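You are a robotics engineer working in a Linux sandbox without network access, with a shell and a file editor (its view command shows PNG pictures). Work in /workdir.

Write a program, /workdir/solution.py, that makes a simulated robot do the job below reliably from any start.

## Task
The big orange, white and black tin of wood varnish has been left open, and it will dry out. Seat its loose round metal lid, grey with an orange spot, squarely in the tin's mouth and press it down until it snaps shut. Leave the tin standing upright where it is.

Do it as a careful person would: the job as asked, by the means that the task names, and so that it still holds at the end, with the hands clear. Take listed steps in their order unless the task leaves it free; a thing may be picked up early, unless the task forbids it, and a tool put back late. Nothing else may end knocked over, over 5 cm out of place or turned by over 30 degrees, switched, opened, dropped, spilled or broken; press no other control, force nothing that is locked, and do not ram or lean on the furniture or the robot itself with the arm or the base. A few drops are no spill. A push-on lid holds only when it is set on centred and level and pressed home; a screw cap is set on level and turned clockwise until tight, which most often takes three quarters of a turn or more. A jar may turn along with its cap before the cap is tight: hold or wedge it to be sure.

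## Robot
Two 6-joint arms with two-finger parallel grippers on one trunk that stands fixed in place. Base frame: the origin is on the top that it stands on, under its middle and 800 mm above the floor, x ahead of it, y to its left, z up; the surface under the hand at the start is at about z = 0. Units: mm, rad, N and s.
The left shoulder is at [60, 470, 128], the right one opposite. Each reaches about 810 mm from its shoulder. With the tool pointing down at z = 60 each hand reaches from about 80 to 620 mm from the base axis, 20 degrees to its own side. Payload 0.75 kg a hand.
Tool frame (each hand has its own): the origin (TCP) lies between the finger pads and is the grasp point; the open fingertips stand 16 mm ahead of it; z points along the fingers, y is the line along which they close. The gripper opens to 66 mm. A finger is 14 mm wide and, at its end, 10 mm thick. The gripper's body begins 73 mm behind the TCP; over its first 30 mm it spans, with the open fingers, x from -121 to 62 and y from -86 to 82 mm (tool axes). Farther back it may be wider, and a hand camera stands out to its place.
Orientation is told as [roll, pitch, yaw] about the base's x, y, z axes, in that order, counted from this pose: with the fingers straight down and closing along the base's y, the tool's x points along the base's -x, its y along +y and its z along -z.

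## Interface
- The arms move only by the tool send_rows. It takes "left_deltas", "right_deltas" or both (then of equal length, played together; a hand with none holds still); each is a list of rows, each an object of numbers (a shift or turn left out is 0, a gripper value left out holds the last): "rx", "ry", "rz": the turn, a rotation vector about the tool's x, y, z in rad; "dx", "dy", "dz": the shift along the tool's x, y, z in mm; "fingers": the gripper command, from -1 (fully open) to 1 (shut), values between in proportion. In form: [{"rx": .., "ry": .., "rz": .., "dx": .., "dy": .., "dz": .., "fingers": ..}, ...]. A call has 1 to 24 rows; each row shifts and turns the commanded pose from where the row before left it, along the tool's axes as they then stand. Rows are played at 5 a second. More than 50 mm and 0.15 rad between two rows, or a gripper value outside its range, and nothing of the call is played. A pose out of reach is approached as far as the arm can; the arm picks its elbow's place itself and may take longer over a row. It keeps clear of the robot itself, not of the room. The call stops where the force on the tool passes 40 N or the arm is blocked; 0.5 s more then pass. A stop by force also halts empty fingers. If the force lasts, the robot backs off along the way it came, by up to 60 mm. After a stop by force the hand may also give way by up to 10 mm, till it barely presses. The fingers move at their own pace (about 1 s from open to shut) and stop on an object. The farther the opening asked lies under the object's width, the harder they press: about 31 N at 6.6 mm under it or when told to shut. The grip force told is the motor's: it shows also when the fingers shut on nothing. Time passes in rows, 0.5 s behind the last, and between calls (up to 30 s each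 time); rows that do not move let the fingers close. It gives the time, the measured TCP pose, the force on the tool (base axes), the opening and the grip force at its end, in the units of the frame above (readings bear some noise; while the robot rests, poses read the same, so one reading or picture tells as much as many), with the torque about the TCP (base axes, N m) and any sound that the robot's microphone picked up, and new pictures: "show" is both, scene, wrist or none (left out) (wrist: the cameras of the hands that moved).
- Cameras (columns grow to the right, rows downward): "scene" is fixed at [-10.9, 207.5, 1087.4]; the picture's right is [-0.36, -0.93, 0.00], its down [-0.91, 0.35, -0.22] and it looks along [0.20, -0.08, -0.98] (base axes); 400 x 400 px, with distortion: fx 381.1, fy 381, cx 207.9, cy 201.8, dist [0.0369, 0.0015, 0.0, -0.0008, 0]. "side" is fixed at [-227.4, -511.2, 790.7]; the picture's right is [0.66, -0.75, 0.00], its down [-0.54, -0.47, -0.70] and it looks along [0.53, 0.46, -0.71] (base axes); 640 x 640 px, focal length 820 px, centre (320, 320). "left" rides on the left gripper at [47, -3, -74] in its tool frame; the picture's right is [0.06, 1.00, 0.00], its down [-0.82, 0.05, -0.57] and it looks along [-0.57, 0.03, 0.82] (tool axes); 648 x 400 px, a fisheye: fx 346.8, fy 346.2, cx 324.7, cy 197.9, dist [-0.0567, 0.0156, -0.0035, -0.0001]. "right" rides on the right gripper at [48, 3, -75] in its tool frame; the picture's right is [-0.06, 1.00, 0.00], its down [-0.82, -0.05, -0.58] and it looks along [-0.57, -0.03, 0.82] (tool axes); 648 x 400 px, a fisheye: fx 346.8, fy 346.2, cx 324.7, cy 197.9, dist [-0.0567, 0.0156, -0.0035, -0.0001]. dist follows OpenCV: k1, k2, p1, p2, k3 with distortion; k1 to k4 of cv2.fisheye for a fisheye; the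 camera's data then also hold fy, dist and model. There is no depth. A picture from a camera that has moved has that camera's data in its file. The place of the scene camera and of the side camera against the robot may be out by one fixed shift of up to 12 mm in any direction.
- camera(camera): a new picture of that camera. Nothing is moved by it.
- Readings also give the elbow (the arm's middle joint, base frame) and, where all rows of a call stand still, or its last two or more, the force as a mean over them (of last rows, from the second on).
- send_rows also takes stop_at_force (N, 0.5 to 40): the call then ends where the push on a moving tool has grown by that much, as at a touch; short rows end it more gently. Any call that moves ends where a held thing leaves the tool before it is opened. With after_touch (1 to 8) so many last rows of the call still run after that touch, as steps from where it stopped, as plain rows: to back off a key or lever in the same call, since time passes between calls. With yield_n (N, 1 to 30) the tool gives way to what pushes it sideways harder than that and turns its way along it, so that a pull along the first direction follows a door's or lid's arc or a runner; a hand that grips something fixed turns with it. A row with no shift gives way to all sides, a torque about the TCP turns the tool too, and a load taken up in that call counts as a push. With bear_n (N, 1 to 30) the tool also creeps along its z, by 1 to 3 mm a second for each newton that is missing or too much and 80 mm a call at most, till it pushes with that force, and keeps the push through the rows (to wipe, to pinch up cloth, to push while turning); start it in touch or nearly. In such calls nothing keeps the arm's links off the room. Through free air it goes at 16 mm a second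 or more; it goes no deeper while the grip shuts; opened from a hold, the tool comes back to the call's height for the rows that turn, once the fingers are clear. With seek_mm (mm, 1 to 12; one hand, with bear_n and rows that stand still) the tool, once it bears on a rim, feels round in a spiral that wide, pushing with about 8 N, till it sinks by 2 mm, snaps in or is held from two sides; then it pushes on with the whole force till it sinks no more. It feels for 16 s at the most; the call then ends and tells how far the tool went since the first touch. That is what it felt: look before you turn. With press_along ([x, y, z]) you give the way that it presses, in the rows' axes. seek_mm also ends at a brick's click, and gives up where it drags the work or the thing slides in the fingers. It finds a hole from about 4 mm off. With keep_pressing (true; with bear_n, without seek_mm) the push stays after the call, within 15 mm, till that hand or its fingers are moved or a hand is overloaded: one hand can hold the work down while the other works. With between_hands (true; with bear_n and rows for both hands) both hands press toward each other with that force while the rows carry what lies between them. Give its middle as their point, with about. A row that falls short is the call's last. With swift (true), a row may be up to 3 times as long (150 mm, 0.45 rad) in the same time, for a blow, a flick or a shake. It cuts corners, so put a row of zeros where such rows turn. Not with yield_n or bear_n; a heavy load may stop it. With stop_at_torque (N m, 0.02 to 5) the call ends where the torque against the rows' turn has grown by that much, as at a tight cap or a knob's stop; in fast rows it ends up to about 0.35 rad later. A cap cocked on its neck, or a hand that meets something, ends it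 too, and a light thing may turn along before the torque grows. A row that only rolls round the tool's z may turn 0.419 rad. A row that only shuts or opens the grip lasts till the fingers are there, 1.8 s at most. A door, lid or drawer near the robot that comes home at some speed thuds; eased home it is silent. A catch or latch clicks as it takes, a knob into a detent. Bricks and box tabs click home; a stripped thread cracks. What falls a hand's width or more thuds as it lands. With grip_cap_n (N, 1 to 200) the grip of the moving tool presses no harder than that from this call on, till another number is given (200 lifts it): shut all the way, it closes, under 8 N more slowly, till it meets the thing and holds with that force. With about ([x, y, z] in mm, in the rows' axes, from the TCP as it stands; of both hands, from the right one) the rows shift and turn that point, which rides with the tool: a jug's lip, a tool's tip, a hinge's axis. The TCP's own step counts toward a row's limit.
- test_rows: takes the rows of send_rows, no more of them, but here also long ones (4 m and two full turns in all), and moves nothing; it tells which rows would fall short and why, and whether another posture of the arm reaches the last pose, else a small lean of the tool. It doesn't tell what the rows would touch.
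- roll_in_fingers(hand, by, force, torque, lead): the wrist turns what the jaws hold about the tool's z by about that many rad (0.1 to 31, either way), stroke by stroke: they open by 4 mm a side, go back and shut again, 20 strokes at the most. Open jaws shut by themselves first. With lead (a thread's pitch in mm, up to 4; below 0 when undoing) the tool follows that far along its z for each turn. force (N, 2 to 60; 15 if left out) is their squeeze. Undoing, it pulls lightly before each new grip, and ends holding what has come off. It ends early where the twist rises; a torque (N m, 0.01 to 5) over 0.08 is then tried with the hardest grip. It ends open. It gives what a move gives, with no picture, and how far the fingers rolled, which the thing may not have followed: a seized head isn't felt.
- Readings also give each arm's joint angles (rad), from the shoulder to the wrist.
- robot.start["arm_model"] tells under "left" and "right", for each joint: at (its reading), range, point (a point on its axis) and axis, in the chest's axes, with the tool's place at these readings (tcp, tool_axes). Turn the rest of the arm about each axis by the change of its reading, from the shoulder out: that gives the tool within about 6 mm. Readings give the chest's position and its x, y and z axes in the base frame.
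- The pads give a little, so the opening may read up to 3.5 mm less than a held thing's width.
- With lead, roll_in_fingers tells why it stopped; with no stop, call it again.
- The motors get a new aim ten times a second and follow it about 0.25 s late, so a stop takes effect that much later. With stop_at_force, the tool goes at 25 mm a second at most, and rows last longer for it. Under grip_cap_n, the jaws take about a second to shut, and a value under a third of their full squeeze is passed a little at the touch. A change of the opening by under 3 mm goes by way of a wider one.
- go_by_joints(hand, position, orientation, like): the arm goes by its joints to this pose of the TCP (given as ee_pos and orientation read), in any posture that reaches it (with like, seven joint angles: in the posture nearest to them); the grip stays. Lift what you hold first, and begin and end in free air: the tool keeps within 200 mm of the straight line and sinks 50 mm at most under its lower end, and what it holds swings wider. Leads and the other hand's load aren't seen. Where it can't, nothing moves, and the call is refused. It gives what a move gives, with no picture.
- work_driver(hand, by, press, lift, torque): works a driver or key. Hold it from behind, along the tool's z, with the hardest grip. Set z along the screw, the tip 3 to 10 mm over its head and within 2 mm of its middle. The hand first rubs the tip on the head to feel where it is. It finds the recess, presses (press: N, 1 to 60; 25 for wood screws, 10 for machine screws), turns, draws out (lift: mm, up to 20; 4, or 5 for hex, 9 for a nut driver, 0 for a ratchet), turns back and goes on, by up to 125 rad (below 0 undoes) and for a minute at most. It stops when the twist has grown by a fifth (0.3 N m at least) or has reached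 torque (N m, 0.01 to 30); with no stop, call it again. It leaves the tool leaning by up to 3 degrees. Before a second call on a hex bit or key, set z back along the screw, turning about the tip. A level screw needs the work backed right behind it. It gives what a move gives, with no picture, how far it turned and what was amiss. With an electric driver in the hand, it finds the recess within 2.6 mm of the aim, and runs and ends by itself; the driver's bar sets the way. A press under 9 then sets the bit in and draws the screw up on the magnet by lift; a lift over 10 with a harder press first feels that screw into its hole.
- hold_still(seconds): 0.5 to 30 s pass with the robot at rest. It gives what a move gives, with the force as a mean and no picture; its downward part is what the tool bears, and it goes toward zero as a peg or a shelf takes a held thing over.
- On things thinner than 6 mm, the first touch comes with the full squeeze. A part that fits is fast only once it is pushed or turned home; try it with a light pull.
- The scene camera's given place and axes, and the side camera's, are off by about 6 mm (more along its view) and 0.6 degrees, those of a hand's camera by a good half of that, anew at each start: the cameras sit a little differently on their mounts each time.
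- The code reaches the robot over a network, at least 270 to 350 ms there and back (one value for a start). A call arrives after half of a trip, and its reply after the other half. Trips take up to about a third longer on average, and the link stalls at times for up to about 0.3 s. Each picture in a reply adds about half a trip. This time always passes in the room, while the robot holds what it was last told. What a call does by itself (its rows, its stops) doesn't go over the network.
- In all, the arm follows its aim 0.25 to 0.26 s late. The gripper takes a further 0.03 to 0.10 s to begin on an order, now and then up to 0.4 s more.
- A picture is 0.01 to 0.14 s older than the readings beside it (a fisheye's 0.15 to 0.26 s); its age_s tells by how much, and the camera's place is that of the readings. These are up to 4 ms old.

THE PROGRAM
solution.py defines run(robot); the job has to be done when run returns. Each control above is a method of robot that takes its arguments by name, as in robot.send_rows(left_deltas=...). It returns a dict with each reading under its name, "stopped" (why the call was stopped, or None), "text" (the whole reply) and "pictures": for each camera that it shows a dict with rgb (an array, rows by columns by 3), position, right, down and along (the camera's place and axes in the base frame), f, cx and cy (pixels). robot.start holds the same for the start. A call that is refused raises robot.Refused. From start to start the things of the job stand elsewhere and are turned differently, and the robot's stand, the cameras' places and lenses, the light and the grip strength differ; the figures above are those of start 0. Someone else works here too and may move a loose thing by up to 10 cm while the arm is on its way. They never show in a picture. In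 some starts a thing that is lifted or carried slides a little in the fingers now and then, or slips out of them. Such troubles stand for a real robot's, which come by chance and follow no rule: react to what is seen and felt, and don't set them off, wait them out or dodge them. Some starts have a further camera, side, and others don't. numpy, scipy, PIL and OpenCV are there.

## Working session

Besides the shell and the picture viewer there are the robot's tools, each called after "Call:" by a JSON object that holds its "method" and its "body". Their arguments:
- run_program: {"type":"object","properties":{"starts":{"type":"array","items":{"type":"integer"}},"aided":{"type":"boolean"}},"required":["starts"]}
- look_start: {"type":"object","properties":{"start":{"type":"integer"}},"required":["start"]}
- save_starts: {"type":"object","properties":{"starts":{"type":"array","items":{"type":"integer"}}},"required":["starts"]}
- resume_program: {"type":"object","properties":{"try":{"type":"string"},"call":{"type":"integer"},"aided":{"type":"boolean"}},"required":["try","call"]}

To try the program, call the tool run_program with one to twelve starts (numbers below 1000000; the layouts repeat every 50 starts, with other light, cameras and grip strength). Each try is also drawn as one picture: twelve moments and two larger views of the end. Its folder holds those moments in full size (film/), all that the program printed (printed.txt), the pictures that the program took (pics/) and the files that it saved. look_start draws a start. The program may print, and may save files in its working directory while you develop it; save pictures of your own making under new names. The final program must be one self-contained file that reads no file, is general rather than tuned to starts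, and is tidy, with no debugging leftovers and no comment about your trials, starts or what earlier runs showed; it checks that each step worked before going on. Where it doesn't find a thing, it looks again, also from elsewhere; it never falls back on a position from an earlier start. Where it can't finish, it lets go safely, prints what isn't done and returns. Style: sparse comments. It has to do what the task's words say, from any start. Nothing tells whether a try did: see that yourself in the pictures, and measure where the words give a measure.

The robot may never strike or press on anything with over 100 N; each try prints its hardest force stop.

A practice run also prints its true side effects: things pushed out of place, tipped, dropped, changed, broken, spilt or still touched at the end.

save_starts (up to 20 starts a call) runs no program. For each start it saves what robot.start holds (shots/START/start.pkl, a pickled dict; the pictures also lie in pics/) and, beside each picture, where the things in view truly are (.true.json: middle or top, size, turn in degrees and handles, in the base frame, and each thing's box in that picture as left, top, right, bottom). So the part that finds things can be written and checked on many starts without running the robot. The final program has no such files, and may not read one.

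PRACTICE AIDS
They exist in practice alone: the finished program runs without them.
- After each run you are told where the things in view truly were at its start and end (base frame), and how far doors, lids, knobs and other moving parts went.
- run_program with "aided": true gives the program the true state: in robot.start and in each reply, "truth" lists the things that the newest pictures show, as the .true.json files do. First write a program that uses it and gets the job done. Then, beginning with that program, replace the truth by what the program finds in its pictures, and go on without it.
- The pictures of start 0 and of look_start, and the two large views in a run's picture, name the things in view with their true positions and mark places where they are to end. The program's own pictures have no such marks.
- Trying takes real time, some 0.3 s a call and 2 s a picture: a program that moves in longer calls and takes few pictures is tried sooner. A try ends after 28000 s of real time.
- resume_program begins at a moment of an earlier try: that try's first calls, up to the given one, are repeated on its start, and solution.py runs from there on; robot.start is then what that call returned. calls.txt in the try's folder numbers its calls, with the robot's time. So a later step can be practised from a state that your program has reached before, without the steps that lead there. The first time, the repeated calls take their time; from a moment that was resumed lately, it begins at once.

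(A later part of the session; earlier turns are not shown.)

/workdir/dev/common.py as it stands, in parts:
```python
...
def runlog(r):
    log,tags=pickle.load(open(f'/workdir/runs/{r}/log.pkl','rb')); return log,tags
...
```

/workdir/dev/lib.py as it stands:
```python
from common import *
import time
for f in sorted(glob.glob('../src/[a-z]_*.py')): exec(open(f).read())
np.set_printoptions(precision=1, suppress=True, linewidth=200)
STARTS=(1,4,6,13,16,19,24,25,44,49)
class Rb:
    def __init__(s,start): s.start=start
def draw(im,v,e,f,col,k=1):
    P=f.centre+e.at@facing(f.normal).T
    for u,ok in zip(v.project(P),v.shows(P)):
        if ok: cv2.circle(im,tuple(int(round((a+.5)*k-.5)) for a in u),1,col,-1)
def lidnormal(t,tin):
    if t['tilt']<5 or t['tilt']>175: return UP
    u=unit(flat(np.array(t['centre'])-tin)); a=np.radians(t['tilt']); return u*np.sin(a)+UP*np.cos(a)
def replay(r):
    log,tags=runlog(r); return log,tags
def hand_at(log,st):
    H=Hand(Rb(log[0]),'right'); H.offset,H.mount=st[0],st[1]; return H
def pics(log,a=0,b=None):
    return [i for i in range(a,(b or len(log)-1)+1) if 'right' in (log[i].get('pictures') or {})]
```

Call:
{"method": "run_program", "body": {"starts": [111,145,148,159,161,154,181,187,141,146], "aided": true}}

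```text
start 111: the program ran to its end; ended at 223 s after 91 calls; force stops 0; side effects: none; picture: runs/030_start111/film.png
truly, at the start (base frame, mm): wood varnish tin middle [162.0, -110.0, 59.0], turned -70.0 degrees; plywood offcut middle [410.0, 495.0, 5.0], turned -145.0 degrees; model table middle [310.0, 325.0, 51.0], turned 172.0 degrees; plywood offcut middle [385.0, 550.0, 5.0], turned 160.0 degrees; paint mixing cup middle [260.0, 435.0, 23.0], turned 180.0 degrees; beeswax block middle [275.0, 540.0, 11.0], turned -85.0 degrees; battery charger middle [520.0, 550.0, 14.0], turned -90.0 degrees; model stool middle [480.0, 290.0, 38.0], turned -168.0 degrees; sanding block middle [425.0, 660.0, 15.0], turned -176.0 degrees; sponge middle [275.0, 655.0, 16.0]; battery charger plug middle [628.0, 665.0, 78.0], turned -90.0 degrees; charging lead middle [603.0, 310.0, 2.0]; blue art brush middle [430.0, 205.0, 5.0], turned -3.0 degrees; rinsing glass middle [265.0, 205.0, 46.0], turned 180.0 degrees; small wooden chair middle [627.0, -531.0, 165.0], turned 174.0 degrees; red art brush middle [425.0, 165.0, 5.0], turned 3.0 degrees
truly, at the end (base frame, mm): wood varnish tin middle [161.0, -112.0, 59.0], turned -67.0 degrees; model table middle [310.0, 325.0, 51.0], turned 172.0 degrees; paint mixing cup middle [260.0, 435.0, 23.0], turned 180.0 degrees; beeswax block middle [275.0, 540.0, 11.0], turned -85.0 degrees; plywood offcut middle [410.0, 495.0, 5.0], turned -145.0 degrees; plywood offcut middle [385.0, 550.0, 5.0], turned 160.0 degrees; model stool middle [480.0, 290.0, 38.0], turned -168.0 degrees; small wooden chair middle [627.0, -531.0, 165.0], turned 174.0 degrees; sponge middle [275.0, 655.0, 16.0]; rinsing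 glass middle [265.0, 205.0, 46.0], turned 180.0 degrees; battery charger middle [520.0, 550.0, 14.0], turned -90.0 degrees; sanding block middle [425.0, 660.0, 15.0], turned -176.0 degrees; turntable plate middle [623.0, -541.0, 72.0], turned to 0.0 degrees (shut 0.0, open 90.0); blue art brush middle [430.0, 205.0, 5.0], turned -3.0 degrees; lid middle [161.0, -112.0, 119.0], turned -88.0 degrees; red art brush middle [425.0, 165.0, 5.0], turned 3.0 degrees
truly, parts that move: turntable plate turns from 0 (shut) to 90 (open) degrees: 0 at the start, 0 to 0 on the way, 0 at the end; teach arm fore link turns from 0 (shut) to 100 (open) degrees: 0 at the start, 0 to 0 on the way, 0 at the end; teach arm upper link turns from 0 (shut) to 60 (open) degrees: -0 at the start, -0 to -0 on the way, -0 at the end; teach arm hand turns from 0 (shut) to 110 (open) degrees: 0 at the start, 0 to 0 on the way, 0 at the end
The lid is shut, and the tin stands where it stood.
drag rais lay cent pres put_

start 145: the program ran to its end; ended at 230 s after 76 calls; force stops 0; side effects: none; picture: runs/030_start145/film.png
truly, at the start (base frame, mm): wood varnish tin middle [117.0, -78.0, 59.0], turned 98.0 degrees; model table middle [310.0, 375.0, 51.0], turned 172.0 degrees; plywood offcut middle [410.0, 545.0, 5.0], turned -145.0 degrees; model stool middle [480.0, 340.0, 38.0], turned -168.0 degrees; paint mixing cup middle [260.0, 485.0, 23.0], turned -180.0 degrees; plywood offcut middle [385.0, 600.0, 5.0], turned 160.0 degrees; beeswax block middle [275.0, 590.0, 11.0], turned -85.0 degrees; battery charger middle [520.0, 600.0, 14.0], turned -90.0 degrees; blue art brush middle [430.0, 255.0, 5.0], turned -3.0 degrees; rinsing glass middle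 [265.0, 255.0, 46.0], turned 180.0 degrees; sanding block middle [425.0, 710.0, 15.0], turned -176.0 degrees; charging lead middle [602.0, 360.0, 2.0]; sponge middle [275.0, 705.0, 16.0]; red art brush middle [425.0, 215.0, 5.0], turned 3.0 degrees; battery charger cord middle [574.0, 692.0, 11.0]; battery charger plug middle [628.0, 715.0, 78.0], turned -90.0 degrees
truly, at the end (base frame, mm): wood varnish tin middle [121.0, -72.0, 59.0], turned 94.0 degrees; model table middle [310.0, 375.0, 51.0], turned 172.0 degrees; paint mixing cup middle [260.0, 485.0, 23.0], turned -180.0 degrees; model stool middle [480.0, 340.0, 38.0], turned -168.0 degrees; beeswax block middle [275.0, 590.0, 11.0], turned -85.0 degrees; plywood offcut middle [410.0, 545.0, 5.0], turned -145.0 degrees; rinsing glass middle [265.0, 255.0, 46.0], turned 180.0 degrees; small wooden chair middle [627.0, -481.0, 165.0], turned 174.0 degrees; plywood offcut middle [385.0, 600.0, 5.0], turned 160.0 degrees; blue art brush middle [430.0, 255.0, 5.0], turned -3.0 degrees; turntable plate middle [624.0, -491.0, 72.0], turned to 0.0 degrees (shut 0.0, open 90.0); sponge middle [275.0, 705.0, 16.0]; battery charger middle [520.0, 600.0, 14.0], turned -90.0 degrees; lid of the green paint middle [270.0, 145.0, 45.0], turned 180.0 degrees; lid of the blue paint middle [350.0, 145.0, 45.0], turned 180.0 degrees; red art brush middle [425.0, 215.0, 5.0], turned 3.0 degrees
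truly, parts that move: turntable plate turns from 0 (shut) to 90 (open) degrees: 0 at the start, 0 to 0 on the way, 0 at the end; teach arm upper link turns from 0 (shut) to 60 (open) degrees: -0 at the start, -0 to -0 on the way, -0 at the end; teach arm fore link turns from 0 (shut) to 100 (open) degrees: 0 at the start, 0 to 0 on the way, 0 at the end; teach arm hand turns from 0 (shut) to 110 (open) degrees: 0 at the start, 0 to 0 on the way, 0 at the end; teach arm swivel turns from 0 (shut) to -45 (open) degrees: -0 at the start, -0 to -0 on the way, -0 at the end
Setback: the fingers didn't get the lid
The lid is shut, and the tin stands where it stood.
take take lay cent pres

start 148: the program ran to its end; ended at 235 s after 94 calls; force stops 0; side effects: none; picture: runs/030_start148/film.png
truly, at the start (base frame, mm): wood varnish tin middle [177.0, -30.0, 59.0], turned 114.0 degrees; lid of the blue paint middle [350.0, 145.0, 45.0], turned 180.0 degrees; lid of the green paint middle [270.0, 145.0, 45.0], turned 180.0 degrees; lid of the red paint middle [430.0, 145.0, 45.0], turned 180.0 degrees; pot of blue paint middle [350.0, 145.0, 24.0], turned 180.0 degrees; pot of green paint middle [270.0, 145.0, 24.0], turned 180.0 degrees; pot of red paint middle [430.0, 145.0, 24.0], turned 180.0 degrees; rinsing glass middle [265.0, 255.0, 46.0], turned 180.0 degrees; red art brush middle [425.0, 215.0, 5.0], turned 3.0 degrees; stirring stick middle [480.0, 95.0, 2.0], turned -4.0 degrees; blue art brush middle [430.0, 255.0, 5.0], turned -3.0 degrees; teach arm upper link middle [563.0, -42.0, 127.0], turned to -0.0 degrees (shut 0.0, open 60.0); model table middle [310.0, 375.0, 51.0], turned 172.0 degrees; teach arm fore link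 middle [554.0, -68.0, 90.0], turned to 0.0 degrees (shut 0.0, open 100.0); model stool middle [480.0, 340.0, 38.0], turned -168.0 degrees; teach arm swivel middle [587.0, -17.0, 85.0], turned to -0.0 degrees (shut 0.0, open -45.0)
truly, at the end (base frame, mm): wood varnish tin middle [172.0, -34.0, 59.0], turned 110.0 degrees; model table middle [310.0, 375.0, 51.0], turned 172.0 degrees; paint mixing cup middle [260.0, 485.0, 23.0], turned 180.0 degrees; beeswax block middle [275.0, 590.0, 11.0], turned -85.0 degrees; model stool middle [480.0, 340.0, 38.0], turned -168.0 degrees; plywood offcut middle [410.0, 545.0, 5.0], turned -145.0 degrees; rinsing glass middle [265.0, 255.0, 46.0], turned 180.0 degrees; plywood offcut middle [385.0, 600.0, 5.0], turned 160.0 degrees; small wooden chair middle [627.0, -481.0, 165.0], turned 174.0 degrees; sponge middle [275.0, 705.0, 16.0]; blue art brush middle [430.0, 255.0, 5.0], turned -3.0 degrees; turntable plate middle [623.0, -491.0, 72.0], turned to 0.0 degrees (shut 0.0, open 90.0); lid of the green paint middle [270.0, 145.0, 45.0], turned 180.0 degrees; lid of the blue paint middle [350.0, 145.0, 45.0], turned 180.0 degrees; red art brush middle [425.0, 215.0, 5.0], turned 3.0 degrees; sanding block middle [425.0, 710.0, 15.0], turned -176.0 degrees
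truly, parts that move: teach arm upper link turns from 0 (shut) to 60 (open) degrees: -0 at the start, -0 to -0 on the way, -0 at the end; teach arm fore link turns from 0 (shut) to 100 (open) degrees: 0 at the start, 0 to 0 on the way, 0 at the end; teach arm swivel turns from 0 (shut) to -45 (open) degrees: -0 at the start, -0 to -0 on the way, -0 at the end; turntable plate turns from 0 (shut) to 90 (open) degrees: 0 at the start, 0 to 0 on the way, 0 at the end; teach arm hand turns from 0 (shut) to 110 (open) degrees: 0 at the start, 0 to 0 on the way, 0 at the end
The lid is shut, and the tin stands where it stood.
drag rais lay cent pres put_

start 159: the program ran to its end; ended at 387 s after 141 calls; force stops 0; side effects: none; picture: runs/030_start159/film.png
truly, at the start (base frame, mm): wood varnish tin middle [166.0, -93.0, 59.0], turned 70.0 degrees; plywood offcut middle [410.0, 495.0, 5.0], turned -145.0 degrees; model table middle [310.0, 325.0, 51.0], turned 172.0 degrees; plywood offcut middle [385.0, 550.0, 5.0], turned 160.0 degrees; paint mixing cup middle [260.0, 435.0, 23.0], turned 180.0 degrees; beeswax block middle [275.0, 540.0, 11.0], turned -85.0 degrees; battery charger middle [520.0, 550.0, 14.0], turned -90.0 degrees; model stool middle [480.0, 290.0, 38.0], turned -168.0 degrees; sanding block middle [425.0, 660.0, 15.0], turned -176.0 degrees; sponge middle [275.0, 655.0, 16.0]; battery charger cord middle [574.0, 642.0, 11.0]; battery charger plug middle [628.0, 665.0, 78.0], turned -90.0 degrees; charging lead middle [603.0, 310.0, 2.0]; blue art brush middle [430.0, 205.0, 5.0], turned -3.0 degrees; rinsing glass middle [265.0, 205.0, 46.0], turned 180.0 degrees; red art brush middle [425.0, 165.0, 5.0],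 turned 3.0 degrees
truly, at the end (base frame, mm): wood varnish tin middle [164.0, -97.0, 59.0], turned 66.0 degrees; model table middle [310.0, 325.0, 51.0], turned 172.0 degrees; paint mixing cup middle [260.0, 435.0, 23.0], turned 180.0 degrees; beeswax block middle [275.0, 540.0, 11.0], turned -85.0 degrees; plywood offcut middle [410.0, 495.0, 5.0], turned -145.0 degrees; plywood offcut middle [385.0, 550.0, 5.0], turned 160.0 degrees; model stool middle [480.0, 290.0, 38.0], turned -168.0 degrees; sponge middle [275.0, 655.0, 16.0]; small wooden chair middle [627.0, -531.0, 165.0], turned 174.0 degrees; rinsing glass middle [265.0, 205.0, 46.0], turned 180.0 degrees; battery charger middle [520.0, 550.0, 14.0], turned -90.0 degrees; sanding block middle [425.0, 660.0, 15.0], turned -176.0 degrees; turntable plate middle [623.0, -541.0, 72.0], turned to 0.0 degrees (shut 0.0, open 90.0); lid middle [164.0, -97.0, 119.0], turned -62.0 degrees; blue art brush middle [430.0, 205.0, 5.0], turned -3.0 degrees; red art brush middle [425.0, 165.0, 5.0], turned 3.0 degrees
truly, parts that move: teach arm upper link turns from 0 (shut) to 60 (open) degrees: -0 at the start, -0 to -0 on the way, -0 at the end; teach arm fore link turns from 0 (shut) to 100 (open) degrees: 0 at the start, 0 to 0 on the way, 0 at the end; turntable plate turns from 0 (shut) to 90 (open) degrees: 0 at the start, 0 to 0 on the way, 0 at the end; teach arm hand turns from 0 (shut) to 110 (open) degrees: 0 at the start, 0 to 0 on the way, 0 at the end; teach arm swivel turns from 0 (shut) to -45 (open) degrees: -0 at the start, -0 to -0 on the way, -0 at the end
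Setback: the fingers didn't get the lid
The lid is shut, and the tin stands where it stood.
drag drag rais drag drag rais lay cent pres put_

start 161: the program ran to its end; ended at 230 s after 90 calls; force stops 0; side effects: none; picture: runs/030_start161/film.png
truly, at the start (base frame, mm): wood varnish tin middle [162.0, -110.0, 59.0], turned -70.0 degrees; plywood offcut middle [410.0, 495.0, 5.0], turned -145.0 degrees; model table middle [310.0, 325.0, 51.0], turned 172.0 degrees; plywood offcut middle [385.0, 550.0, 5.0], turned 160.0 degrees; paint mixing cup middle [260.0, 435.0, 23.0], turned 180.0 degrees; beeswax block middle [275.0, 540.0, 11.0], turned -85.0 degrees; battery charger middle [520.0, 550.0, 14.0], turned -90.0 degrees; model stool middle [480.0, 290.0, 38.0], turned -168.0 degrees; sanding block middle [425.0, 660.0, 15.0], turned -176.0 degrees; sponge middle [275.0, 655.0, 16.0]; battery charger cord middle [574.0, 642.0, 11.0]; battery charger plug middle [628.0, 665.0, 78.0], turned -90.0 degrees; charging lead middle [603.0, 310.0, 2.0]; blue art brush middle [430.0, 205.0, 5.0], turned -3.0 degrees; rinsing glass middle [265.0, 205.0, 46.0], turned 180.0 degrees; red art brush middle [425.0, 165.0, 5.0], turned 3.0 degrees
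truly, at the end (base frame, mm): wood varnish tin middle [162.0, -113.0, 59.0], turned -68.0 degrees; model table middle [310.0, 325.0, 51.0], turned 172.0 degrees; paint mixing cup middle [260.0, 435.0, 23.0], turned 180.0 degrees; beeswax block middle [275.0, 540.0, 11.0], turned -85.0 degrees; plywood offcut middle [410.0, 495.0, 5.0], turned -145.0 degrees; plywood offcut middle [385.0, 550.0, 5.0], turned 160.0 degrees; model stool middle [480.0, 290.0, 38.0], turned -168.0 degrees; small wooden chair middle [627.0, -531.0, 165.0], turned 174.0 degrees; sponge middle [275.0, 655.0, 16.0]; rinsing glass middle [265.0, 205.0, 46.0], turned 180.0 degrees; battery charger middle [520.0, 550.0, 14.0], turned -90.0 degrees; sanding block middle [425.0, 660.0, 15.0], turned -176.0 degrees; turntable plate middle [623.0, -541.0, 72.0], turned to 0.0 degrees (shut 0.0, open 90.0); lid middle [161.0, -114.0, 119.0], turned -93.0 degrees; blue art brush middle [430.0, 205.0, 5.0], turned -3.0 degrees; red art brush middle [425.0, 165.0, 5.0], turned 3.0 degrees
truly, parts that move: turntable plate turns from 0 (shut) to 90 (open) degrees: 0 at the start, 0 to 0 on the way, 0 at the end; teach arm fore link turns from 0 (shut) to 100 (open) degrees: 0 at the start, 0 to 0 on the way, 0 at the end; teach arm upper link turns from 0 (shut) to 60 (open) degrees: -0 at the start, -0 to -0 on the way, -0 at the end; teach arm hand turns from 0 (shut) to 110 (open) degrees: 0 at the start, 0 to 0 on the way, 0 at the end
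The lid is shut, and the tin stands where it stood.
drag rais lay cent pres put_

start 154: the program ran to its end; ended at 211 s after 81 calls; force stops 0; side effects: none; picture: runs/030_start154/film.png
truly, at the start (base frame, mm): wood varnish tin middle [143.0, -152.0, 59.0], turned 91.0 degrees; model table middle [310.0, 375.0, 51.0], turned 172.0 degrees; plywood offcut middle [410.0, 545.0, 5.0], turned -145.0 degrees; model stool middle [480.0, 340.0, 38.0], turned -168.0 degrees; paint mixing cup middle [260.0, 485.0, 23.0], turned -180.0 degrees; plywood offcut middle [385.0, 600.0, 5.0], turned 160.0 degrees; beeswax block middle [275.0, 590.0, 11.0], turned -85.0 degrees; battery charger middle [520.0, 600.0, 14.0], turned -90.0 degrees; blue art brush middle [430.0, 255.0, 5.0], turned -3.0 degrees; sanding block middle [425.0, 710.0, 15.0], turned -176.0 degrees; rinsing glass middle [265.0, 255.0, 46.0], turned 180.0 degrees; charging lead middle [602.0, 360.0, 2.0]; sponge middle [275.0, 705.0, 16.0]; red art brush middle [425.0, 215.0, 5.0], turned 3.0 degrees; battery charger cord middle [574.0, 692.0, 11.0]; battery charger plug middle [628.0, 715.0, 78.0], turned -90.0 degrees
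truly, at the end (base frame, mm): wood varnish tin middle [139.0, -151.0, 59.0], turned 93.0 degrees; model table middle [310.0, 375.0, 51.0], turned 172.0 degrees; paint mixing cup middle [260.0, 485.0, 23.0], turned -180.0 degrees; model stool middle [480.0, 340.0, 38.0], turned -168.0 degrees; beeswax block middle [275.0, 590.0, 11.0], turned -85.0 degrees; plywood offcut middle [410.0, 545.0, 5.0], turned -145.0 degrees; small wooden chair middle [627.0, -481.0, 165.0], turned 174.0 degrees; rinsing glass middle [265.0, 255.0, 46.0], turned 180.0 degrees; plywood offcut middle [385.0, 600.0, 5.0], turned 160.0 degrees; turntable plate middle [624.0, -491.0, 72.0], turned to 0.0 degrees (shut 0.0, open 90.0); lid middle [141.0, -152.0, 119.0], turned -117.0 degrees; sponge middle [275.0, 705.0, 16.0]; blue art brush middle [430.0, 255.0, 5.0], turned -3.0 degrees; battery charger middle [520.0, 600.0, 14.0], turned -90.0 degrees; lid of the green paint middle [270.0, 145.0, 45.0], turned 180.0 degrees; lid of the blue paint middle [350.0, 145.0, 45.0], turned 180.0 degrees
truly, parts that move: turntable plate turns from 0 (shut) to 90 (open) degrees: 0 at the start, 0 to 0 on the way, 0 at the end; teach arm fore link turns from 0 (shut) to 100 (open) degrees: 0 at the start, 0 to 0 on the way, 0 at the end; teach arm upper link turns from 0 (shut) to 60 (open) degrees: -0 at the start, -0 to -0 on the way, -0 at the end; teach arm hand turns from 0 (shut) to 110 (open) degrees: 0 at the start, 0 to 0 on the way, 0 at the end; teach arm swivel turns from 0 (shut) to -45 (open) degrees: -0 at the start, -0 to -0 on the way, -0 at the end
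The lid is shut, and the tin stands where it stood.
drag rais lay cent pres put_

start 181: the program ran to its end; ended at 203 s after 80 calls; force stops 0; side effects: none; picture: runs/030_start181/film.png
truly, at the start (base frame, mm): wood varnish tin middle [103.0, -178.0, 59.0], turned 143.0 degrees; plywood offcut middle [410.0, 495.0, 5.0], turned -145.0 degrees; model table middle [310.0, 325.0, 51.0], turned 172.0 degrees; plywood offcut middle [385.0, 550.0, 5.0], turned 160.0 degrees; paint mixing cup middle [260.0, 435.0, 23.0], turned 180.0 degrees; beeswax block middle [275.0, 540.0, 11.0], turned -85.0 degrees; battery charger middle [520.0, 550.0, 14.0], turned -90.0 degrees; model stool middle [480.0, 290.0, 38.0], turned -168.0 degrees; sanding block middle [425.0, 660.0, 15.0], turned -176.0 degrees; sponge middle [275.0, 655.0, 16.0]; battery charger cord middle [574.0, 642.0, 11.0]; battery charger plug middle [628.0, 665.0, 78.0], turned -90.0 degrees; charging lead middle [603.0, 310.0, 2.0]; blue art brush middle [430.0, 205.0, 5.0], turned -3.0 degrees; rinsing glass middle [265.0, 205.0, 46.0], turned 180.0 degrees; red art brush middle [425.0, 165.0, 5.0], turned 3.0 degrees
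truly, at the end (base frame, mm): wood varnish tin middle [98.0, -178.0, 59.0], turned 141.0 degrees; model table middle [310.0, 325.0, 51.0], turned 172.0 degrees; paint mixing cup middle [260.0, 435.0, 23.0], turned 180.0 degrees; beeswax block middle [275.0, 540.0, 11.0], turned -85.0 degrees; plywood offcut middle [410.0, 495.0, 5.0], turned -145.0 degrees; plywood offcut middle [385.0, 550.0, 5.0], turned 160.0 degrees; model stool middle [480.0, 290.0, 38.0], turned -168.0 degrees; small wooden chair middle [627.0, -531.0, 165.0], turned 174.0 degrees; sponge middle [275.0, 655.0, 16.0]; rinsing glass middle [265.0, 205.0, 46.0], turned 180.0 degrees; battery charger middle [520.0, 550.0, 14.0], turned -90.0 degrees; sanding block middle [425.0, 660.0, 15.0], turned -176.0 degrees; lid middle [98.0, -178.0, 119.0], turned -60.0 degrees; turntable plate middle [623.0, -541.0, 72.0], turned to 0.0 degrees (shut 0.0, open 90.0); blue art brush middle [430.0, 205.0, 5.0], turned -3.0 degrees; red art brush middle [425.0, 165.0, 5.0], turned 3.0 degrees
truly, parts that move: teach arm fore link turns from 0 (shut) to 100 (open) degrees: 0 at the start, 0 to 0 on the way, 0 at the end; teach arm upper link turns from 0 (shut) to 60 (open) degrees: -0 at the start, -0 to -0 on the way, -0 at the end; turntable plate turns from 0 (shut) to 90 (open) degrees: 0 at the start, 0 to 0 on the way, 0 at the end; teach arm hand turns from 0 (shut) to 110 (open) degrees: 0 at the start, 0 to 0 on the way, 0 at the end; teach arm swivel turns from 0 (shut) to -45 (open) degrees: -0 at the start, -0 to -0 on the way, -0 at the end
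The lid is shut, and the tin stands where it stood.
drag rais lay cent pres put_

start 187: the program ran to its end; ended at 218 s after 85 calls; force stops 0; side effects: none; picture: runs/030_start187/film.png
truly, at the start (base frame, mm): wood varnish tin middle [143.0, -37.0, 59.0], turned -175.0 degrees; lid middle [288.0, -70.0, 2.0], turned -28.0 degrees; lid of the green paint middle [270.0, 195.0, 45.0], turned 180.0 degrees; lid of the blue paint middle [350.0, 195.0, 45.0], turned 180.0 degrees; pot of green paint middle [270.0, 195.0, 24.0], turned 180.0 degrees; pot of blue paint middle [350.0, 195.0, 24.0], turned 180.0 degrees; red elbow wire middle [557.0, -2.0, 147.0]; lid of the red paint middle [430.0, 195.0, 45.0], turned 180.0 degrees; teach arm upper link middle [563.0, 8.0, 127.0], turned to -0.0 degrees (shut 0.0, open 60.0); teach arm fore link middle [554.0, -17.0, 90.0], turned to 0.0 degrees (shut 0.0, open 100.0); pot of red paint middle [430.0, 195.0, 24.0], turned 180.0 degrees; stirring stick middle [480.0, 145.0, 2.0], turned -4.0 degrees; teach arm hand middle [549.0, -1.0, 38.0], turned to 0.0 degrees (shut 0.0, open 110.0); teach arm swivel middle [587.0, 33.0, 85.0], turned to -0.0 degrees (shut 0.0, open -45.0); rinsing glass middle [265.0, 305.0, 46.0], turned 180.0 degrees; small wooden chair middle [627.0, -431.0, 165.0], turned 174.0 degrees
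truly, at the end (base frame, mm): wood varnish tin middle [142.0, -38.0, 59.0], turned -178.0 degrees; model table middle [310.0, 425.0, 51.0], turned 172.0 degrees; paint mixing cup middle [260.0, 535.0, 23.0], turned -180.0 degrees; model stool middle [480.0, 390.0, 38.0], turned -168.0 degrees; rinsing glass middle [265.0, 305.0, 46.0], turned 180.0 degrees; plywood offcut middle [410.0, 595.0, 5.0], turned -145.0 degrees; beeswax block middle [275.0, 640.0, 11.0], turned -85.0 degrees; small wooden chair middle [627.0, -431.0, 165.0], turned 174.0 degrees; blue art brush middle [430.0, 305.0, 5.0], turned -3.0 degrees; plywood offcut middle [385.0, 650.0, 5.0], turned 160.0 degrees; lid of the green paint middle [270.0, 195.0, 45.0], turned 180.0 degrees; lid of the blue paint middle [350.0, 195.0, 45.0], turned 180.0 degrees; red art brush middle [425.0, 265.0, 5.0], turned 3.0 degrees; lid of the red paint middle [430.0, 195.0, 45.0], turned 180.0 degrees; pot of green paint middle [270.0, 195.0, 24.0], turned 180.0 degrees; pot of blue paint middle [350.0, 195.0, 24.0], turned 180.0 degrees
truly, parts that move: teach arm upper link turns from 0 (shut) to 60 (open) degrees: -0 at the start, -0 to -0 on the way, -0 at the end; teach arm fore link turns from 0 (shut) to 100 (open) degrees: 0 at the start, 0 to 0 on the way, 0 at the end; teach arm hand turns from 0 (shut) to 110 (open) degrees: 0 at the start, 0 to 0 on the way, 0 at the end; teach arm swivel turns from 0 (shut) to -45 (open) degrees: -0 at the start, -0 to -0 on the way, -0 at the end
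Setback: the arm was stopped: out of reach
Setback: the arm was stopped: out of reach
The lid is shut, and the tin stands where it stood.
drag rais lay lay cent pres put_

start 141: the program ran to its end; ended at 193 s after 76 calls; force stops 0; side effects: none; picture: runs/030_start141/film.png
truly, at the start (base frame, mm): wood varnish tin middle [94.0, -178.0, 59.0], turned 37.0 degrees; model table middle [310.0, 375.0, 51.0], turned 172.0 degrees; model stool middle [480.0, 340.0, 38.0], turned -168.0 degrees; plywood offcut middle [410.0, 545.0, 5.0], turned -145.0 degrees; paint mixing cup middle [260.0, 485.0, 23.0], turned 180.0 degrees; plywood offcut middle [385.0, 600.0, 5.0], turned 160.0 degrees; beeswax block middle [275.0, 590.0, 11.0], turned -85.0 degrees; battery charger middle [520.0, 600.0, 14.0], turned -90.0 degrees; blue art brush middle [430.0, 255.0, 5.0], turned -3.0 degrees; rinsing glass middle [265.0, 255.0, 46.0], turned 180.0 degrees; sanding block middle [425.0, 710.0, 15.0], turned -176.0 degrees; charging lead middle [603.0, 360.0, 2.0]; small wooden chair middle [627.0, -481.0, 165.0], turned 174.0 degrees; sponge middle [275.0, 705.0, 16.0]; red art brush middle [425.0, 215.0, 5.0], turned 3.0 degrees; lid middle [200.0, -105.0, 2.0], turned 180.0 degrees
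truly, at the end (base frame, mm): wood varnish tin middle [97.0, -176.0, 59.0], turned 34.0 degrees; model table middle [310.0, 375.0, 51.0], turned 172.0 degrees; paint mixing cup middle [260.0, 485.0, 23.0], turned 180.0 degrees; model stool middle [480.0, 340.0, 38.0], turned -168.0 degrees; beeswax block middle [275.0, 590.0, 11.0], turned -85.0 degrees; plywood offcut middle [410.0, 545.0, 5.0], turned -145.0 degrees; rinsing glass middle [265.0, 255.0, 46.0], turned 180.0 degrees; plywood offcut middle [385.0, 600.0, 5.0], turned 160.0 degrees; small wooden chair middle [627.0, -481.0, 165.0], turned 174.0 degrees; blue art brush middle [430.0, 255.0, 5.0], turned -3.0 degrees; sponge middle [275.0, 705.0, 16.0]; lid middle [97.0, -176.0, 119.0], turned -7.0 degrees; battery charger middle [520.0, 600.0, 14.0], turned -90.0 degrees; lid of the green paint middle [270.0, 145.0, 45.0], turned 180.0 degrees; turntable plate middle [623.0, -491.0, 72.0], turned to 0.0 degrees (shut 0.0, open 90.0); lid of the blue paint middle [350.0, 145.0, 45.0], turned 180.0 degrees
truly, parts that move: turntable plate turns from 0 (shut) to 90 (open) degrees: 0 at the start, 0 to 0 on the way, 0 at the end; teach arm fore link turns from 0 (shut) to 100 (open) degrees: 0 at the start, 0 to 0 on the way, 0 at the end; teach arm hand turns from 0 (shut) to 110 (open) degrees: 0 at the start, 0 to 0 on the way, 0 at the end; teach arm upper link turns from 0 (shut) to 60 (open) degrees: -0 at the start, -0 to -0 on the way, -0 at the end
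The lid is shut, and the tin stands where it stood.
drag rais lay cent pres put_

start 146: the program ran to its end; ended at 263 s after 106 calls; force stops 0; side effects: none; picture: runs/030_start146/film.png
truly, at the start (base frame, mm): wood varnish tin middle [84.0, -215.0, 59.0], turned -41.0 degrees; sanding block middle [425.0, 510.0, 15.0], turned -176.0 degrees; plywood offcut middle [385.0, 400.0, 5.0], turned 160.0 degrees; sponge middle [275.0, 505.0, 16.0]; battery charger middle [520.0, 400.0, 14.0], turned -90.0 degrees; plywood offcut middle [410.0, 345.0, 5.0], turned -145.0 degrees; battery charger plug middle [628.0, 515.0, 78.0], turned -90.0 degrees; beeswax block middle [275.0, 390.0, 11.0], turned -85.0 degrees; battery charger cord middle [574.0, 492.0, 11.0]; teach arm fore link middle [554.0, -267.0, 90.0], turned to 0.0 degrees (shut 0.0, open 100.0); teach arm upper link middle [563.0, -242.0, 127.0], turned to -0.0 degrees (shut 0.0, open 60.0); lid middle [200.0, -305.0, 2.0], turned 180.0 degrees; paint mixing cup middle [260.0, 285.0, 23.0], turned -180.0 degrees; model table middle [310.0, 175.0, 51.0], turned 172.0 degrees; teach arm hand middle [549.0, -251.0, 38.0], turned to 0.0 degrees (shut 0.0, open 110.0); teach arm swivel middle [587.0, -217.0, 85.0], turned to -0.0 degrees (shut 0.0, open -45.0)
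truly, at the end (base frame, mm): wood varnish tin middle [82.0, -217.0, 59.0], turned -46.0 degrees; sponge middle [275.0, 505.0, 16.0]; beeswax block middle [275.0, 390.0, 11.0], turned -85.0 degrees; plywood offcut middle [385.0, 400.0, 5.0], turned 160.0 degrees; sanding block middle [425.0, 510.0, 15.0], turned -176.0 degrees; paint mixing cup middle [260.0, 285.0, 23.0], turned -180.0 degrees; plywood offcut middle [410.0, 345.0, 5.0], turned -145.0 degrees; model table middle [310.0, 175.0, 51.0], turned 172.0 degrees; battery charger middle [520.0, 400.0, 14.0], turned -90.0 degrees; teach arm upper link middle [563.0, -242.0, 127.0], turned to -0.0 degrees (shut 0.0, open 60.0); teach arm fore link middle [554.0, -267.0, 90.0], turned to 0.0 degrees (shut 0.0, open 100.0); lid middle [84.0, -217.0, 119.0], turned -177.0 degrees; battery charger plug middle [628.0, 515.0, 78.0], turned -90.0 degrees; battery charger cord middle [574.0, 492.0, 11.0]; teach arm hand middle [549.0, -251.0, 38.0], turned to 0.0 degrees (shut 0.0, open 110.0); small wooden chair middle [627.0, -681.0, 165.0], turned 174.0 degrees
truly, parts that move: teach arm fore link turns from 0 (shut) to 100 (open) degrees: 0 at the start, 0 to 0 on the way, 0 at the end; teach arm upper link turns from 0 (shut) to 60 (open) degrees: -0 at the start, -0 to -0 on the way, -0 at the end; teach arm hand turns from 0 (shut) to 110 (open) degrees: 0 at the start, 0 to 0 on the way, 0 at the end; teach arm swivel turns from 0 (shut) to -45 (open) degrees: -0 at the start, -0 to -0 on the way, -0 at the end
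The lid is shut, and the tin stands where it stood.
drag drag drag rais lay cent pres put_
```

```bash
cd /workdir/dev; for s in 159 187 154 146; do echo == $s; cat ../runs/030_start$s/stages.txt | cut -c1-100 | grep -v -e put_b -e prepare | head -20; done; python3 tr.py 030_start159 raise_flat 0 | cut -c1-180
```

```text
== 159
survey 10 B [  74.2 -115.2    3. ] t0 home [ 3.4 -0.5] | [  76. -116.    2.] t180
look_close 12 fix [-2.8 -1.3 -1.4] 0.87
drag 19 
survey 22 B [  33.3 -107.3    3. ] t0 home [ 3.7 -0.6] | [  35. -110.    2.] t180
look_close 24 fix [-3.6 -2.2 -4.3] 0.79
drag 30 
survey 33 B [  18.4 -107.7    3. ] t0 home [ 4.1 -1.1] | [  20. -109.    2.] t180
look_close 35 fix [-2.5 -0.4  0.8] 0.55
raise_flat 51 open 0.0
survey 55 B [  18.3 -111.9    3. ] t0 home [4.  3.4] | [  20. -113.    2.] t180
look_close 56 fix [-3.8  6.9 -7.6] 0.61
drag 61 
survey 63 B [ -23.9 -101.4    3. ] t0 home [0.1 2.5] | [ -22. -102.    2.] t180
look_close 66 fix [ 3.7  1.7 -2.4] 0.89
drag 73 
survey 76 B [-69.7 -79.    3. ] t0 home [-0.3  2.7] | [-67. -82.   2.] t180
look_close 78 fix [5.3 0.8 0.5] 0.74
raise_flat 96 open 2.2
lay 106 
survey 109 F [  8.6 -32.  120. ] t1 home [18.8 23.5] | [ 10. -32. 119.] t0
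== 187
survey 8 B [144.2 -34.5   3. ] t0 home [1.  0.2] | [145. -33.   2.] t180
look_close 9 fix [-1.5  0.1  1.1] 0.89
drag 17 
survey 19 B [117.4  -7.8   3. ] t0 home [1.3 0.5] | [117.  -7.   2.] t180
look_close 20 fix [-0.2  0.8  1. ] 0.88
raise_flat 35 open 2.4
lay 36 
lay 46 
survey 49 F [ 11.1 -27.9 120. ] t0 home [-12.5  -1.7] | [ 12. -28. 119.] t0
look_close 50 fix [-1.1 -2.5 -0.8] 0.92
centre 55 
survey 57 F [ -0.7  -0.4 120. ] t0 home [-13.8   2.3] | [  0.  -1. 119.] t0
look_close 58 fix [-0.4  0.4  0.4] 0.92
HEARD 64 snap
press 72 
survey 74 F [ -0.3   0.2 120. ] t0 home [-14.1   3.8] | [  0.   0. 119.] t0
look_close 76 fix [-4.  -1.1  1.5] 0.92
survey 83 F [ -0.4   0.2 120. ] t0 home [-0.4 -1. ] | [  0.   0. 119.] t0
== 154
survey 8 B [125.8  96.9   3. ] t1 home [-0.6 -0.1] | [124.  98.   2.] t180
look_close 9 fix [-0.5 -1.1  1.9] 0.88
drag 18 
survey 20 B [110.2  39.9   3. ] t0 home [-0.1  0.6] | [109.  41.   2.] t180
look_close 21 fix [-0.3  0.3  1.5] 0.88
raise_flat 36 open 2.6
lay 46 
survey 49 F [  8.1 -19.2 120. ] t0 home [-18.  -10.3] | [  9. -19. 119.] t0
look_close 50 fix [-0.6 -1.2 -1.1] 0.92
HEARD 53 snap
centre 55 
survey 57 F [  0.8  -0.5 120. ] t0 home [-18.9  -4. ] | [  1.  -1. 119.] t0
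look_close 58 fix [ 0.   0.2 -0.4] 0.92
press 69 
survey 71 F [  0.8  -0.5 120. ] t0 home [-19.2  -3. ] | [  1.  -1. 119.] t0
look_close 72 fix [-0.2 -0.1 -0.7] 0.92
survey 79 F [  0.8  -0.6 120. ] t0 home [-1.1  0.1] | [  2.  -1. 119.] t0
== 146
survey 9 F [116.5 -90.1   3. ] t0 home [ 1.2 -1. ] | [116. -90.   2.] t0
look_close 10 fix [-1.7  3.9  0.9] 0.94
drag 19 
survey 21 F [110.9 -83.    3. ] t0 home [ 1.6 -0.5] | [110. -82.   2.] t0
look_close 22 fix [-2.5  3.9  0.9] 0.94
drag 31 
survey 33 F [104. -75.   3.] t0 home [ 1.4 -0.5] | [103. -74.   2.] t0
look_close 34 fix [-2.1  3.4  0.2] 0.91
drag 43 
survey 45 F [ 93.3 -64.5   3. ] t1 home [ 1.4 -0.5] | [ 92. -64.   2.] t0
look_close 46 fix [-0.2  3.5  0.5] 0.90
raise_flat 63 open 2.2
lay 72 
survey 74 F [ 32.6 -16.7 120. ] t0 home [-17.   12.4] | [ 32. -17. 119.] t0
look_close 75 fix [-1.   1.   0.1] 0.92
HEARD 78 snap
centre 80 
survey 82 F [  1.    0.2 120. ] t0 home [-23.4  17.8] | [  1.   0. 119.] t0
look_close 83 fix [-0.7  0.2  0.2] 0.92
press 94 
right u [-0.2  1.   0. ] tin [166. -93.  59.] mine [181.3 -97.6 117. ]
34 125.1 tip [-166.8    1.7  167.6] z [-3.4 -0.8] x [-0.1  1. ] op 48.2 f 0 F [ 8.2 -7.2  2.4] | L [-110.8   -0.     2. ] 180 T [ 0.  0. 59.] 0
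35 128.0 tip [-173.9    1.1   86.6] z [-4.  0.] x [0. 1.] op 48.2 f 0 F [ 1.  -0.6  6.5] | L [-110.8   -0.     2. ] 180 T [ 0.  0. 59.] 0
36 129.7 tip [-202.1    4.9   43.5] z [-3.9 -0.2] x [0. 1.] op 48.2 f 0 F [1.4 0.1 6. ] | L [-110.8   -0.     2. ] 180 T [ 0.  0. 59.] 0
37 131.5 tip [-203.4    3.8   11.6] z [-4.2  0. ] x [0. 1.] op 48.2 f 0 F [-0.3 -0.5  6. ] | L [-110.8   -0.     2. ] 180 T [ 0.  0. 59.] 0
38 132.6 tip [-203.4    3.8   11. ] z [-4.2  0.1] x [0. 1.] op 48.2 f 0 F [-0.8 -2.   6.7] | L [-110.8   -0.     2. ] 180 T [ 0.  0. 59.] 0
39 133.6 tip [-202.2    4.4    9.6] z [-4.   0.1] x [0. 1.] op 48.2 f 0 F [-0.1 -2.   7.3] | L [-110.8   -0.     2. ] 180 T [ 0.  0. 59.] 0
40 134.7 tip [-202.1    4.3    9.2] z [-4.   0.1] x [0. 1.] op 48.2 f 0 F [ 1.4 -1.1  6.3] | L [-110.8   -0.     2. ] 180 T [ 0.  0. 59.] 0
41 135.7 tip [-202.1    4.5    7.9] z [-4.   0.1] x [0. 1.] op 48.2 f 0 F [0.9 0.  6.8] | L [-110.8   -0.     2. ] 180 T [ 0.  0. 59.] 0
42 136.8 tip [-202.3    4.5    7.4] z [-4.   0.1] x [0. 1.] op 48.2 f 0 F [ 0.8 -0.1  6.5] | L [-110.8   -0.     2. ] 180 T [ 0.  0. 59.] 0
43 138.6 tip [-180.7    5.1    8.8] z [-3.5 -0. ] x [0. 1.] op 48.2 f 0 F [-7.9  6.   0. ] | L [-110.8   -0.     2. ] 180 T [ 0.  0. 59.] 0
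44 141.9 tip [-154.2    5.7   62. ] z [-3.2 -0.1] x [0. 1.] op 48.2 f 0 F [ 0.2 -1.6 -9.7] | L [-110.8   -0.     2. ] 180 T [ 0.  0. 59.] 0
45 145.2 tip [-113.8    5.    83.6] z [24.7 -0.7] x [0. 1.] op 48.2 f 0 F [ 6.6 -9.4  0.1] | L [-110.8   -0.     2. ] 180 T [ 0.  0. 59.] 0
46 147.7 tip [-68.5   2.4  83.1] z [41.2 -0.7] x [0. 1.] op 47.7 f 0 F [-2.   1.2  7.1] | L [-110.8   -0.     2. ] 180 T [ 3.9 -0.7 59. ] 0
47 149.7 tip [-76.1   4.4 103. ] z [42.7 -0.9] x [0. 1.] op 47.5 f 0 F [ 7.6 -8.5 -4.8] | L [-110.8   -0.     2. ] 180 T [ 3.9 -0.7 59. ] 0
48 151.0 tip [-77.1   3.5 103.6] z [42.8 -0.9] x [0. 1.] op 47.5 f 0 F [ 4.6 -4.6  0.3] | L [-110.8   -0.     2. ] 180 T [ 3.9 -0.7 59. ] 0
49 152.7 tip [-69.    1.8  80.6] z [39.9 -0.4] x [0. 1.] op 48.0 f 0 F [-11.8   7.9   4.2] | L [-110.8   -0.     2. ] 180 T [ 3.9 -0.7 59. ] 0
50 155.3 tip [-89.1   4.2  63.1] z [37.9 -0.1] x [0. 1.] op 0.0 f 24 F [ 0.7 -0.5  5. ] | L [-110.8   -0.     2. ] 180 T [ 3.9 -0.7 59. ] 0
51 157.8 tip [-116.7    3.7  108.5] z [38.3 -0.8] x [0. 1.] op 0.0 f 25 F [ 2.6 -0.4 -8.9] | L [-110.8   -0.     2. ] 180 T [ 3.9 -0.7 59. ] 0
```

```bash
cd /workdir/dev; python3 tr.py 030_start145 take_leaning 0 | cut -c1-180; head -8 ../runs/030_start145/stages.txt; python3 - <<'EOF'
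from lib import *
log,tags=runlog('030_start187')
for i,r in enumerate(log):
    if 'out of reach' in r.get('text',''): print(i,r['text'][:420],r['right_joint angles'])
EOF
```

```text
right u [-0.9  0.4  0. ] tin [117. -78.  59.] mine [111.1 -76.3 117. ]
15 66.4 tip [-134.6   62.9  150.8] z [  3.2 -28.1] x [-0.1  0.9] op 23.7 f 0 F [-1.7  0.8  6.5] | L [-60.8  -0.   51. ] 82 T [ 0.  0. 59.] 0
16 68.6 tip [-135.1   62.4  105. ] z [  2.7 -27.9] x [-0.1  0.9] op 23.7 f 0 F [-0.7 -0.6  8. ] | L [-60.8  -0.   51. ] 82 T [ 0.  0. 59.] 0
17 70.7 tip [-72.9  58.9  97.4] z [  4.  -28.2] x [-0.1  0.9] op 23.7 f 0 F [-2.9  9.8 -0.3] | L [-60.8  -0.   51. ] 82 T [ 0.  0. 59.] 0
18 72.1 tip [-71.7  55.7  87.2] z [  3.8 -27.8] x [-0.1  0.9] op 23.7 f 0 F [-1.9  0.7  6.1] | L [-60.8  -0.   51. ] 82 T [ 0.  0. 59.] 0
19 74.9 tip [-72.4  32.3  55.3] z [  4.4 -28.3] x [-0.1  0.9] op 23.7 f 0 F [0.7 9.7 2.5] | L [-64.  -21.4  51. ] 80 T [ 0.  0. 59.] 0
20 77.3 tip [-72.5  31.3  55. ] z [  4.4 -28.4] x [-0.1  0.9] op 0.0 f 25 F [-0.9  9.5  2.7] | L [-63.6 -22.3  51. ] 80 T [ 0.  0. 59.] 0
21 79.4 tip [-100.9   30.5   83.5] z [  4.7 -28.7] x [-0.1  0.9] op 0.0 f 24 F [ 2.4 -3.1 -9.5] | L [-63.6 -22.3  51. ] 80 T [ 0.  0. 59.] 0
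prepare 7 off [-0.  -0.4 -0.8  2.3  0.6  2.9]
survey 14 F [ 53.5 -22.9  50.7] t81 home [-0.7 -0.1] | [ 55. -26.  51.] t82
look_close 16 fix [ 7.3 -1.   2.6] 0.88
take_leaning 21 open 0.0
survey 31 F [64.2 -2.5 48.1] t79 home [-1.4  0.9] | [67. -7. 51.] t80
look_close 33 fix [ 5.6 -5.9 -0.3] 0.76
take_leaning 38 open 2.6
lay 48 
36 time_s: 100.9
left_ee_pos: [306.5, 454.5, 308.9]
left_orientation: [-0.019, -0.007, 0.004]
left_ft_force: [1.2, -0.3, -0.4]
left_torque: [-0.04, 0.02, 0.04]
left_opening: 65.8
left_finger_force: 0.1
left_joint angles: [0.047, -0.342, 0.0, 1.649, 0.021, 1.826, 0.056]
left_elbow: [17.9, 471.8, 429.1]
right_ee_pos: [285.6, -51.4, 218.2]
right_orientation: [-0.845, -0.072, -1.714]
right_ft_force: [-21.2, -23.0, -9.6]
rig [0.826, 0.815, 0.0, 0.555, 0.815, 2.196, 2.922]
37 time_s: 102.4
left_ee_pos: [306.5, 454.5, 308.9]
left_orientation: [-0.019, -0.007, 0.004]
left_ft_force: [1.2, 0.8, -0.2]
left_torque: [0.0, 0.01, 0.03]
left_opening: 65.8
left_finger_force: 0.1
left_joint angles: [0.047, -0.342, 0.0, 1.649, 0.021, 1.826, 0.056]
left_elbow: [17.9, 471.8, 429.1]
right_ee_pos: [291.6, -53.1, 222.8]
right_orientation: [-0.998, -0.141, -1.831]
right_ft_force: [5.3, 7.0, -0.9]
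right_torq [0.773, 0.813, 0.0, 0.627, 0.97, 2.166, 3.061]
```

```bash
cd /workdir/dev; python3 - <<'EOF'
from lib import *
log,tags=runlog('030_start187')
for i in (35,36,37,38):
    r=log[i]; print(i,[l for l in r['text'].split('\n') if not l.startswith(('left','right_t','right_el','chest','time','right_fi'))][:9])
print(log[0]['arm_model']['right']['range'])
print([t[3][0] for t in tags if t[0]=='lay'][0]*57.3)
EOF
grep -n "" ../runs/030_start187/calls.txt | sed -n 35,39p | cut -c1-300
```

```text
35 ['right_ee_pos: [284.5, -50.1, 120.4]', 'right_orientation: [-0.768, 0.01, -1.63]', 'right_ft_force: [-18.6, -19.3, -4.6]', 'right_opening: 2.4', 'right_joint angles: [0.846, 0.763, 0.0, 0.942, 0.623, 1.899, 2.536]', "right joints allow a turn about the tool's z of: [0.524, -5.585]"]
36 ['right_ee_pos: [285.6, -51.4, 218.2]', 'right_orientation: [-0.845, -0.072, -1.714]', 'right_ft_force: [-21.2, -23.0, -9.6]', 'right_opening: 2.4', 'right_joint angles: [0.826, 0.815, 0.0, 0.555, 0.815, 2.196, 2.922]', 'right hand out of reach, approached as far as the arm can: row 7 (row 7: joint 5 at its end (1 is at the shoulder); short by 4.0 mm and 0.14 rad)', "right joints allow a turn about the tool's z of: [0.0, -5.934]"]
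37 ['right_ee_pos: [291.6, -53.1, 222.8]', 'right_orientation: [-0.998, -0.141, -1.831]', 'right_ft_force: [5.3, 7.0, -0.9]', 'right_opening: 2.4', 'right_joint angles: [0.773, 0.813, 0.0, 0.627, 0.97, 2.166, 3.061]', 'right hand out of reach, approached as far as the arm can: row 3 (row 3: joint 5, 6 at its end (1 is at the shoulder); short by 3.0 mm and 0.122 rad)', "right joints allow a turn about the tool's z of: [0.0, -6.109]"]
38 ['right_ee_pos: [248.8, -116.3, 285.5]', 'right_orientation: [1.005, 1.063, 0.353]', 'right_ft_force: [14.9, 8.6, 1.0]', 'right_opening: 2.4', 'right_joint angles: [0.597, 0.187, 0.0, 1.634, 1.246, 1.751, 0.817]', "right joints allow a turn about the tool's z of: [2.094, -3.84]"]
[[-3.05433, 3.05433], [-1.81514, 1.22173], [0.0, 0.0], [0.03491, 3.10669], [-3.05433, 3.05433], [-1.8326, 2.19911], [-3.05433, 3.05433]]
[-0.  -0.2 -0.4 -1.8 -0.8  0.5]
35:35 97.8 s send_rows
36:36 100.9 s send_rows
37:37 102.4 s send_rows
38:38 109.6 s send_rows
39:39 113.8 s send_rows
```

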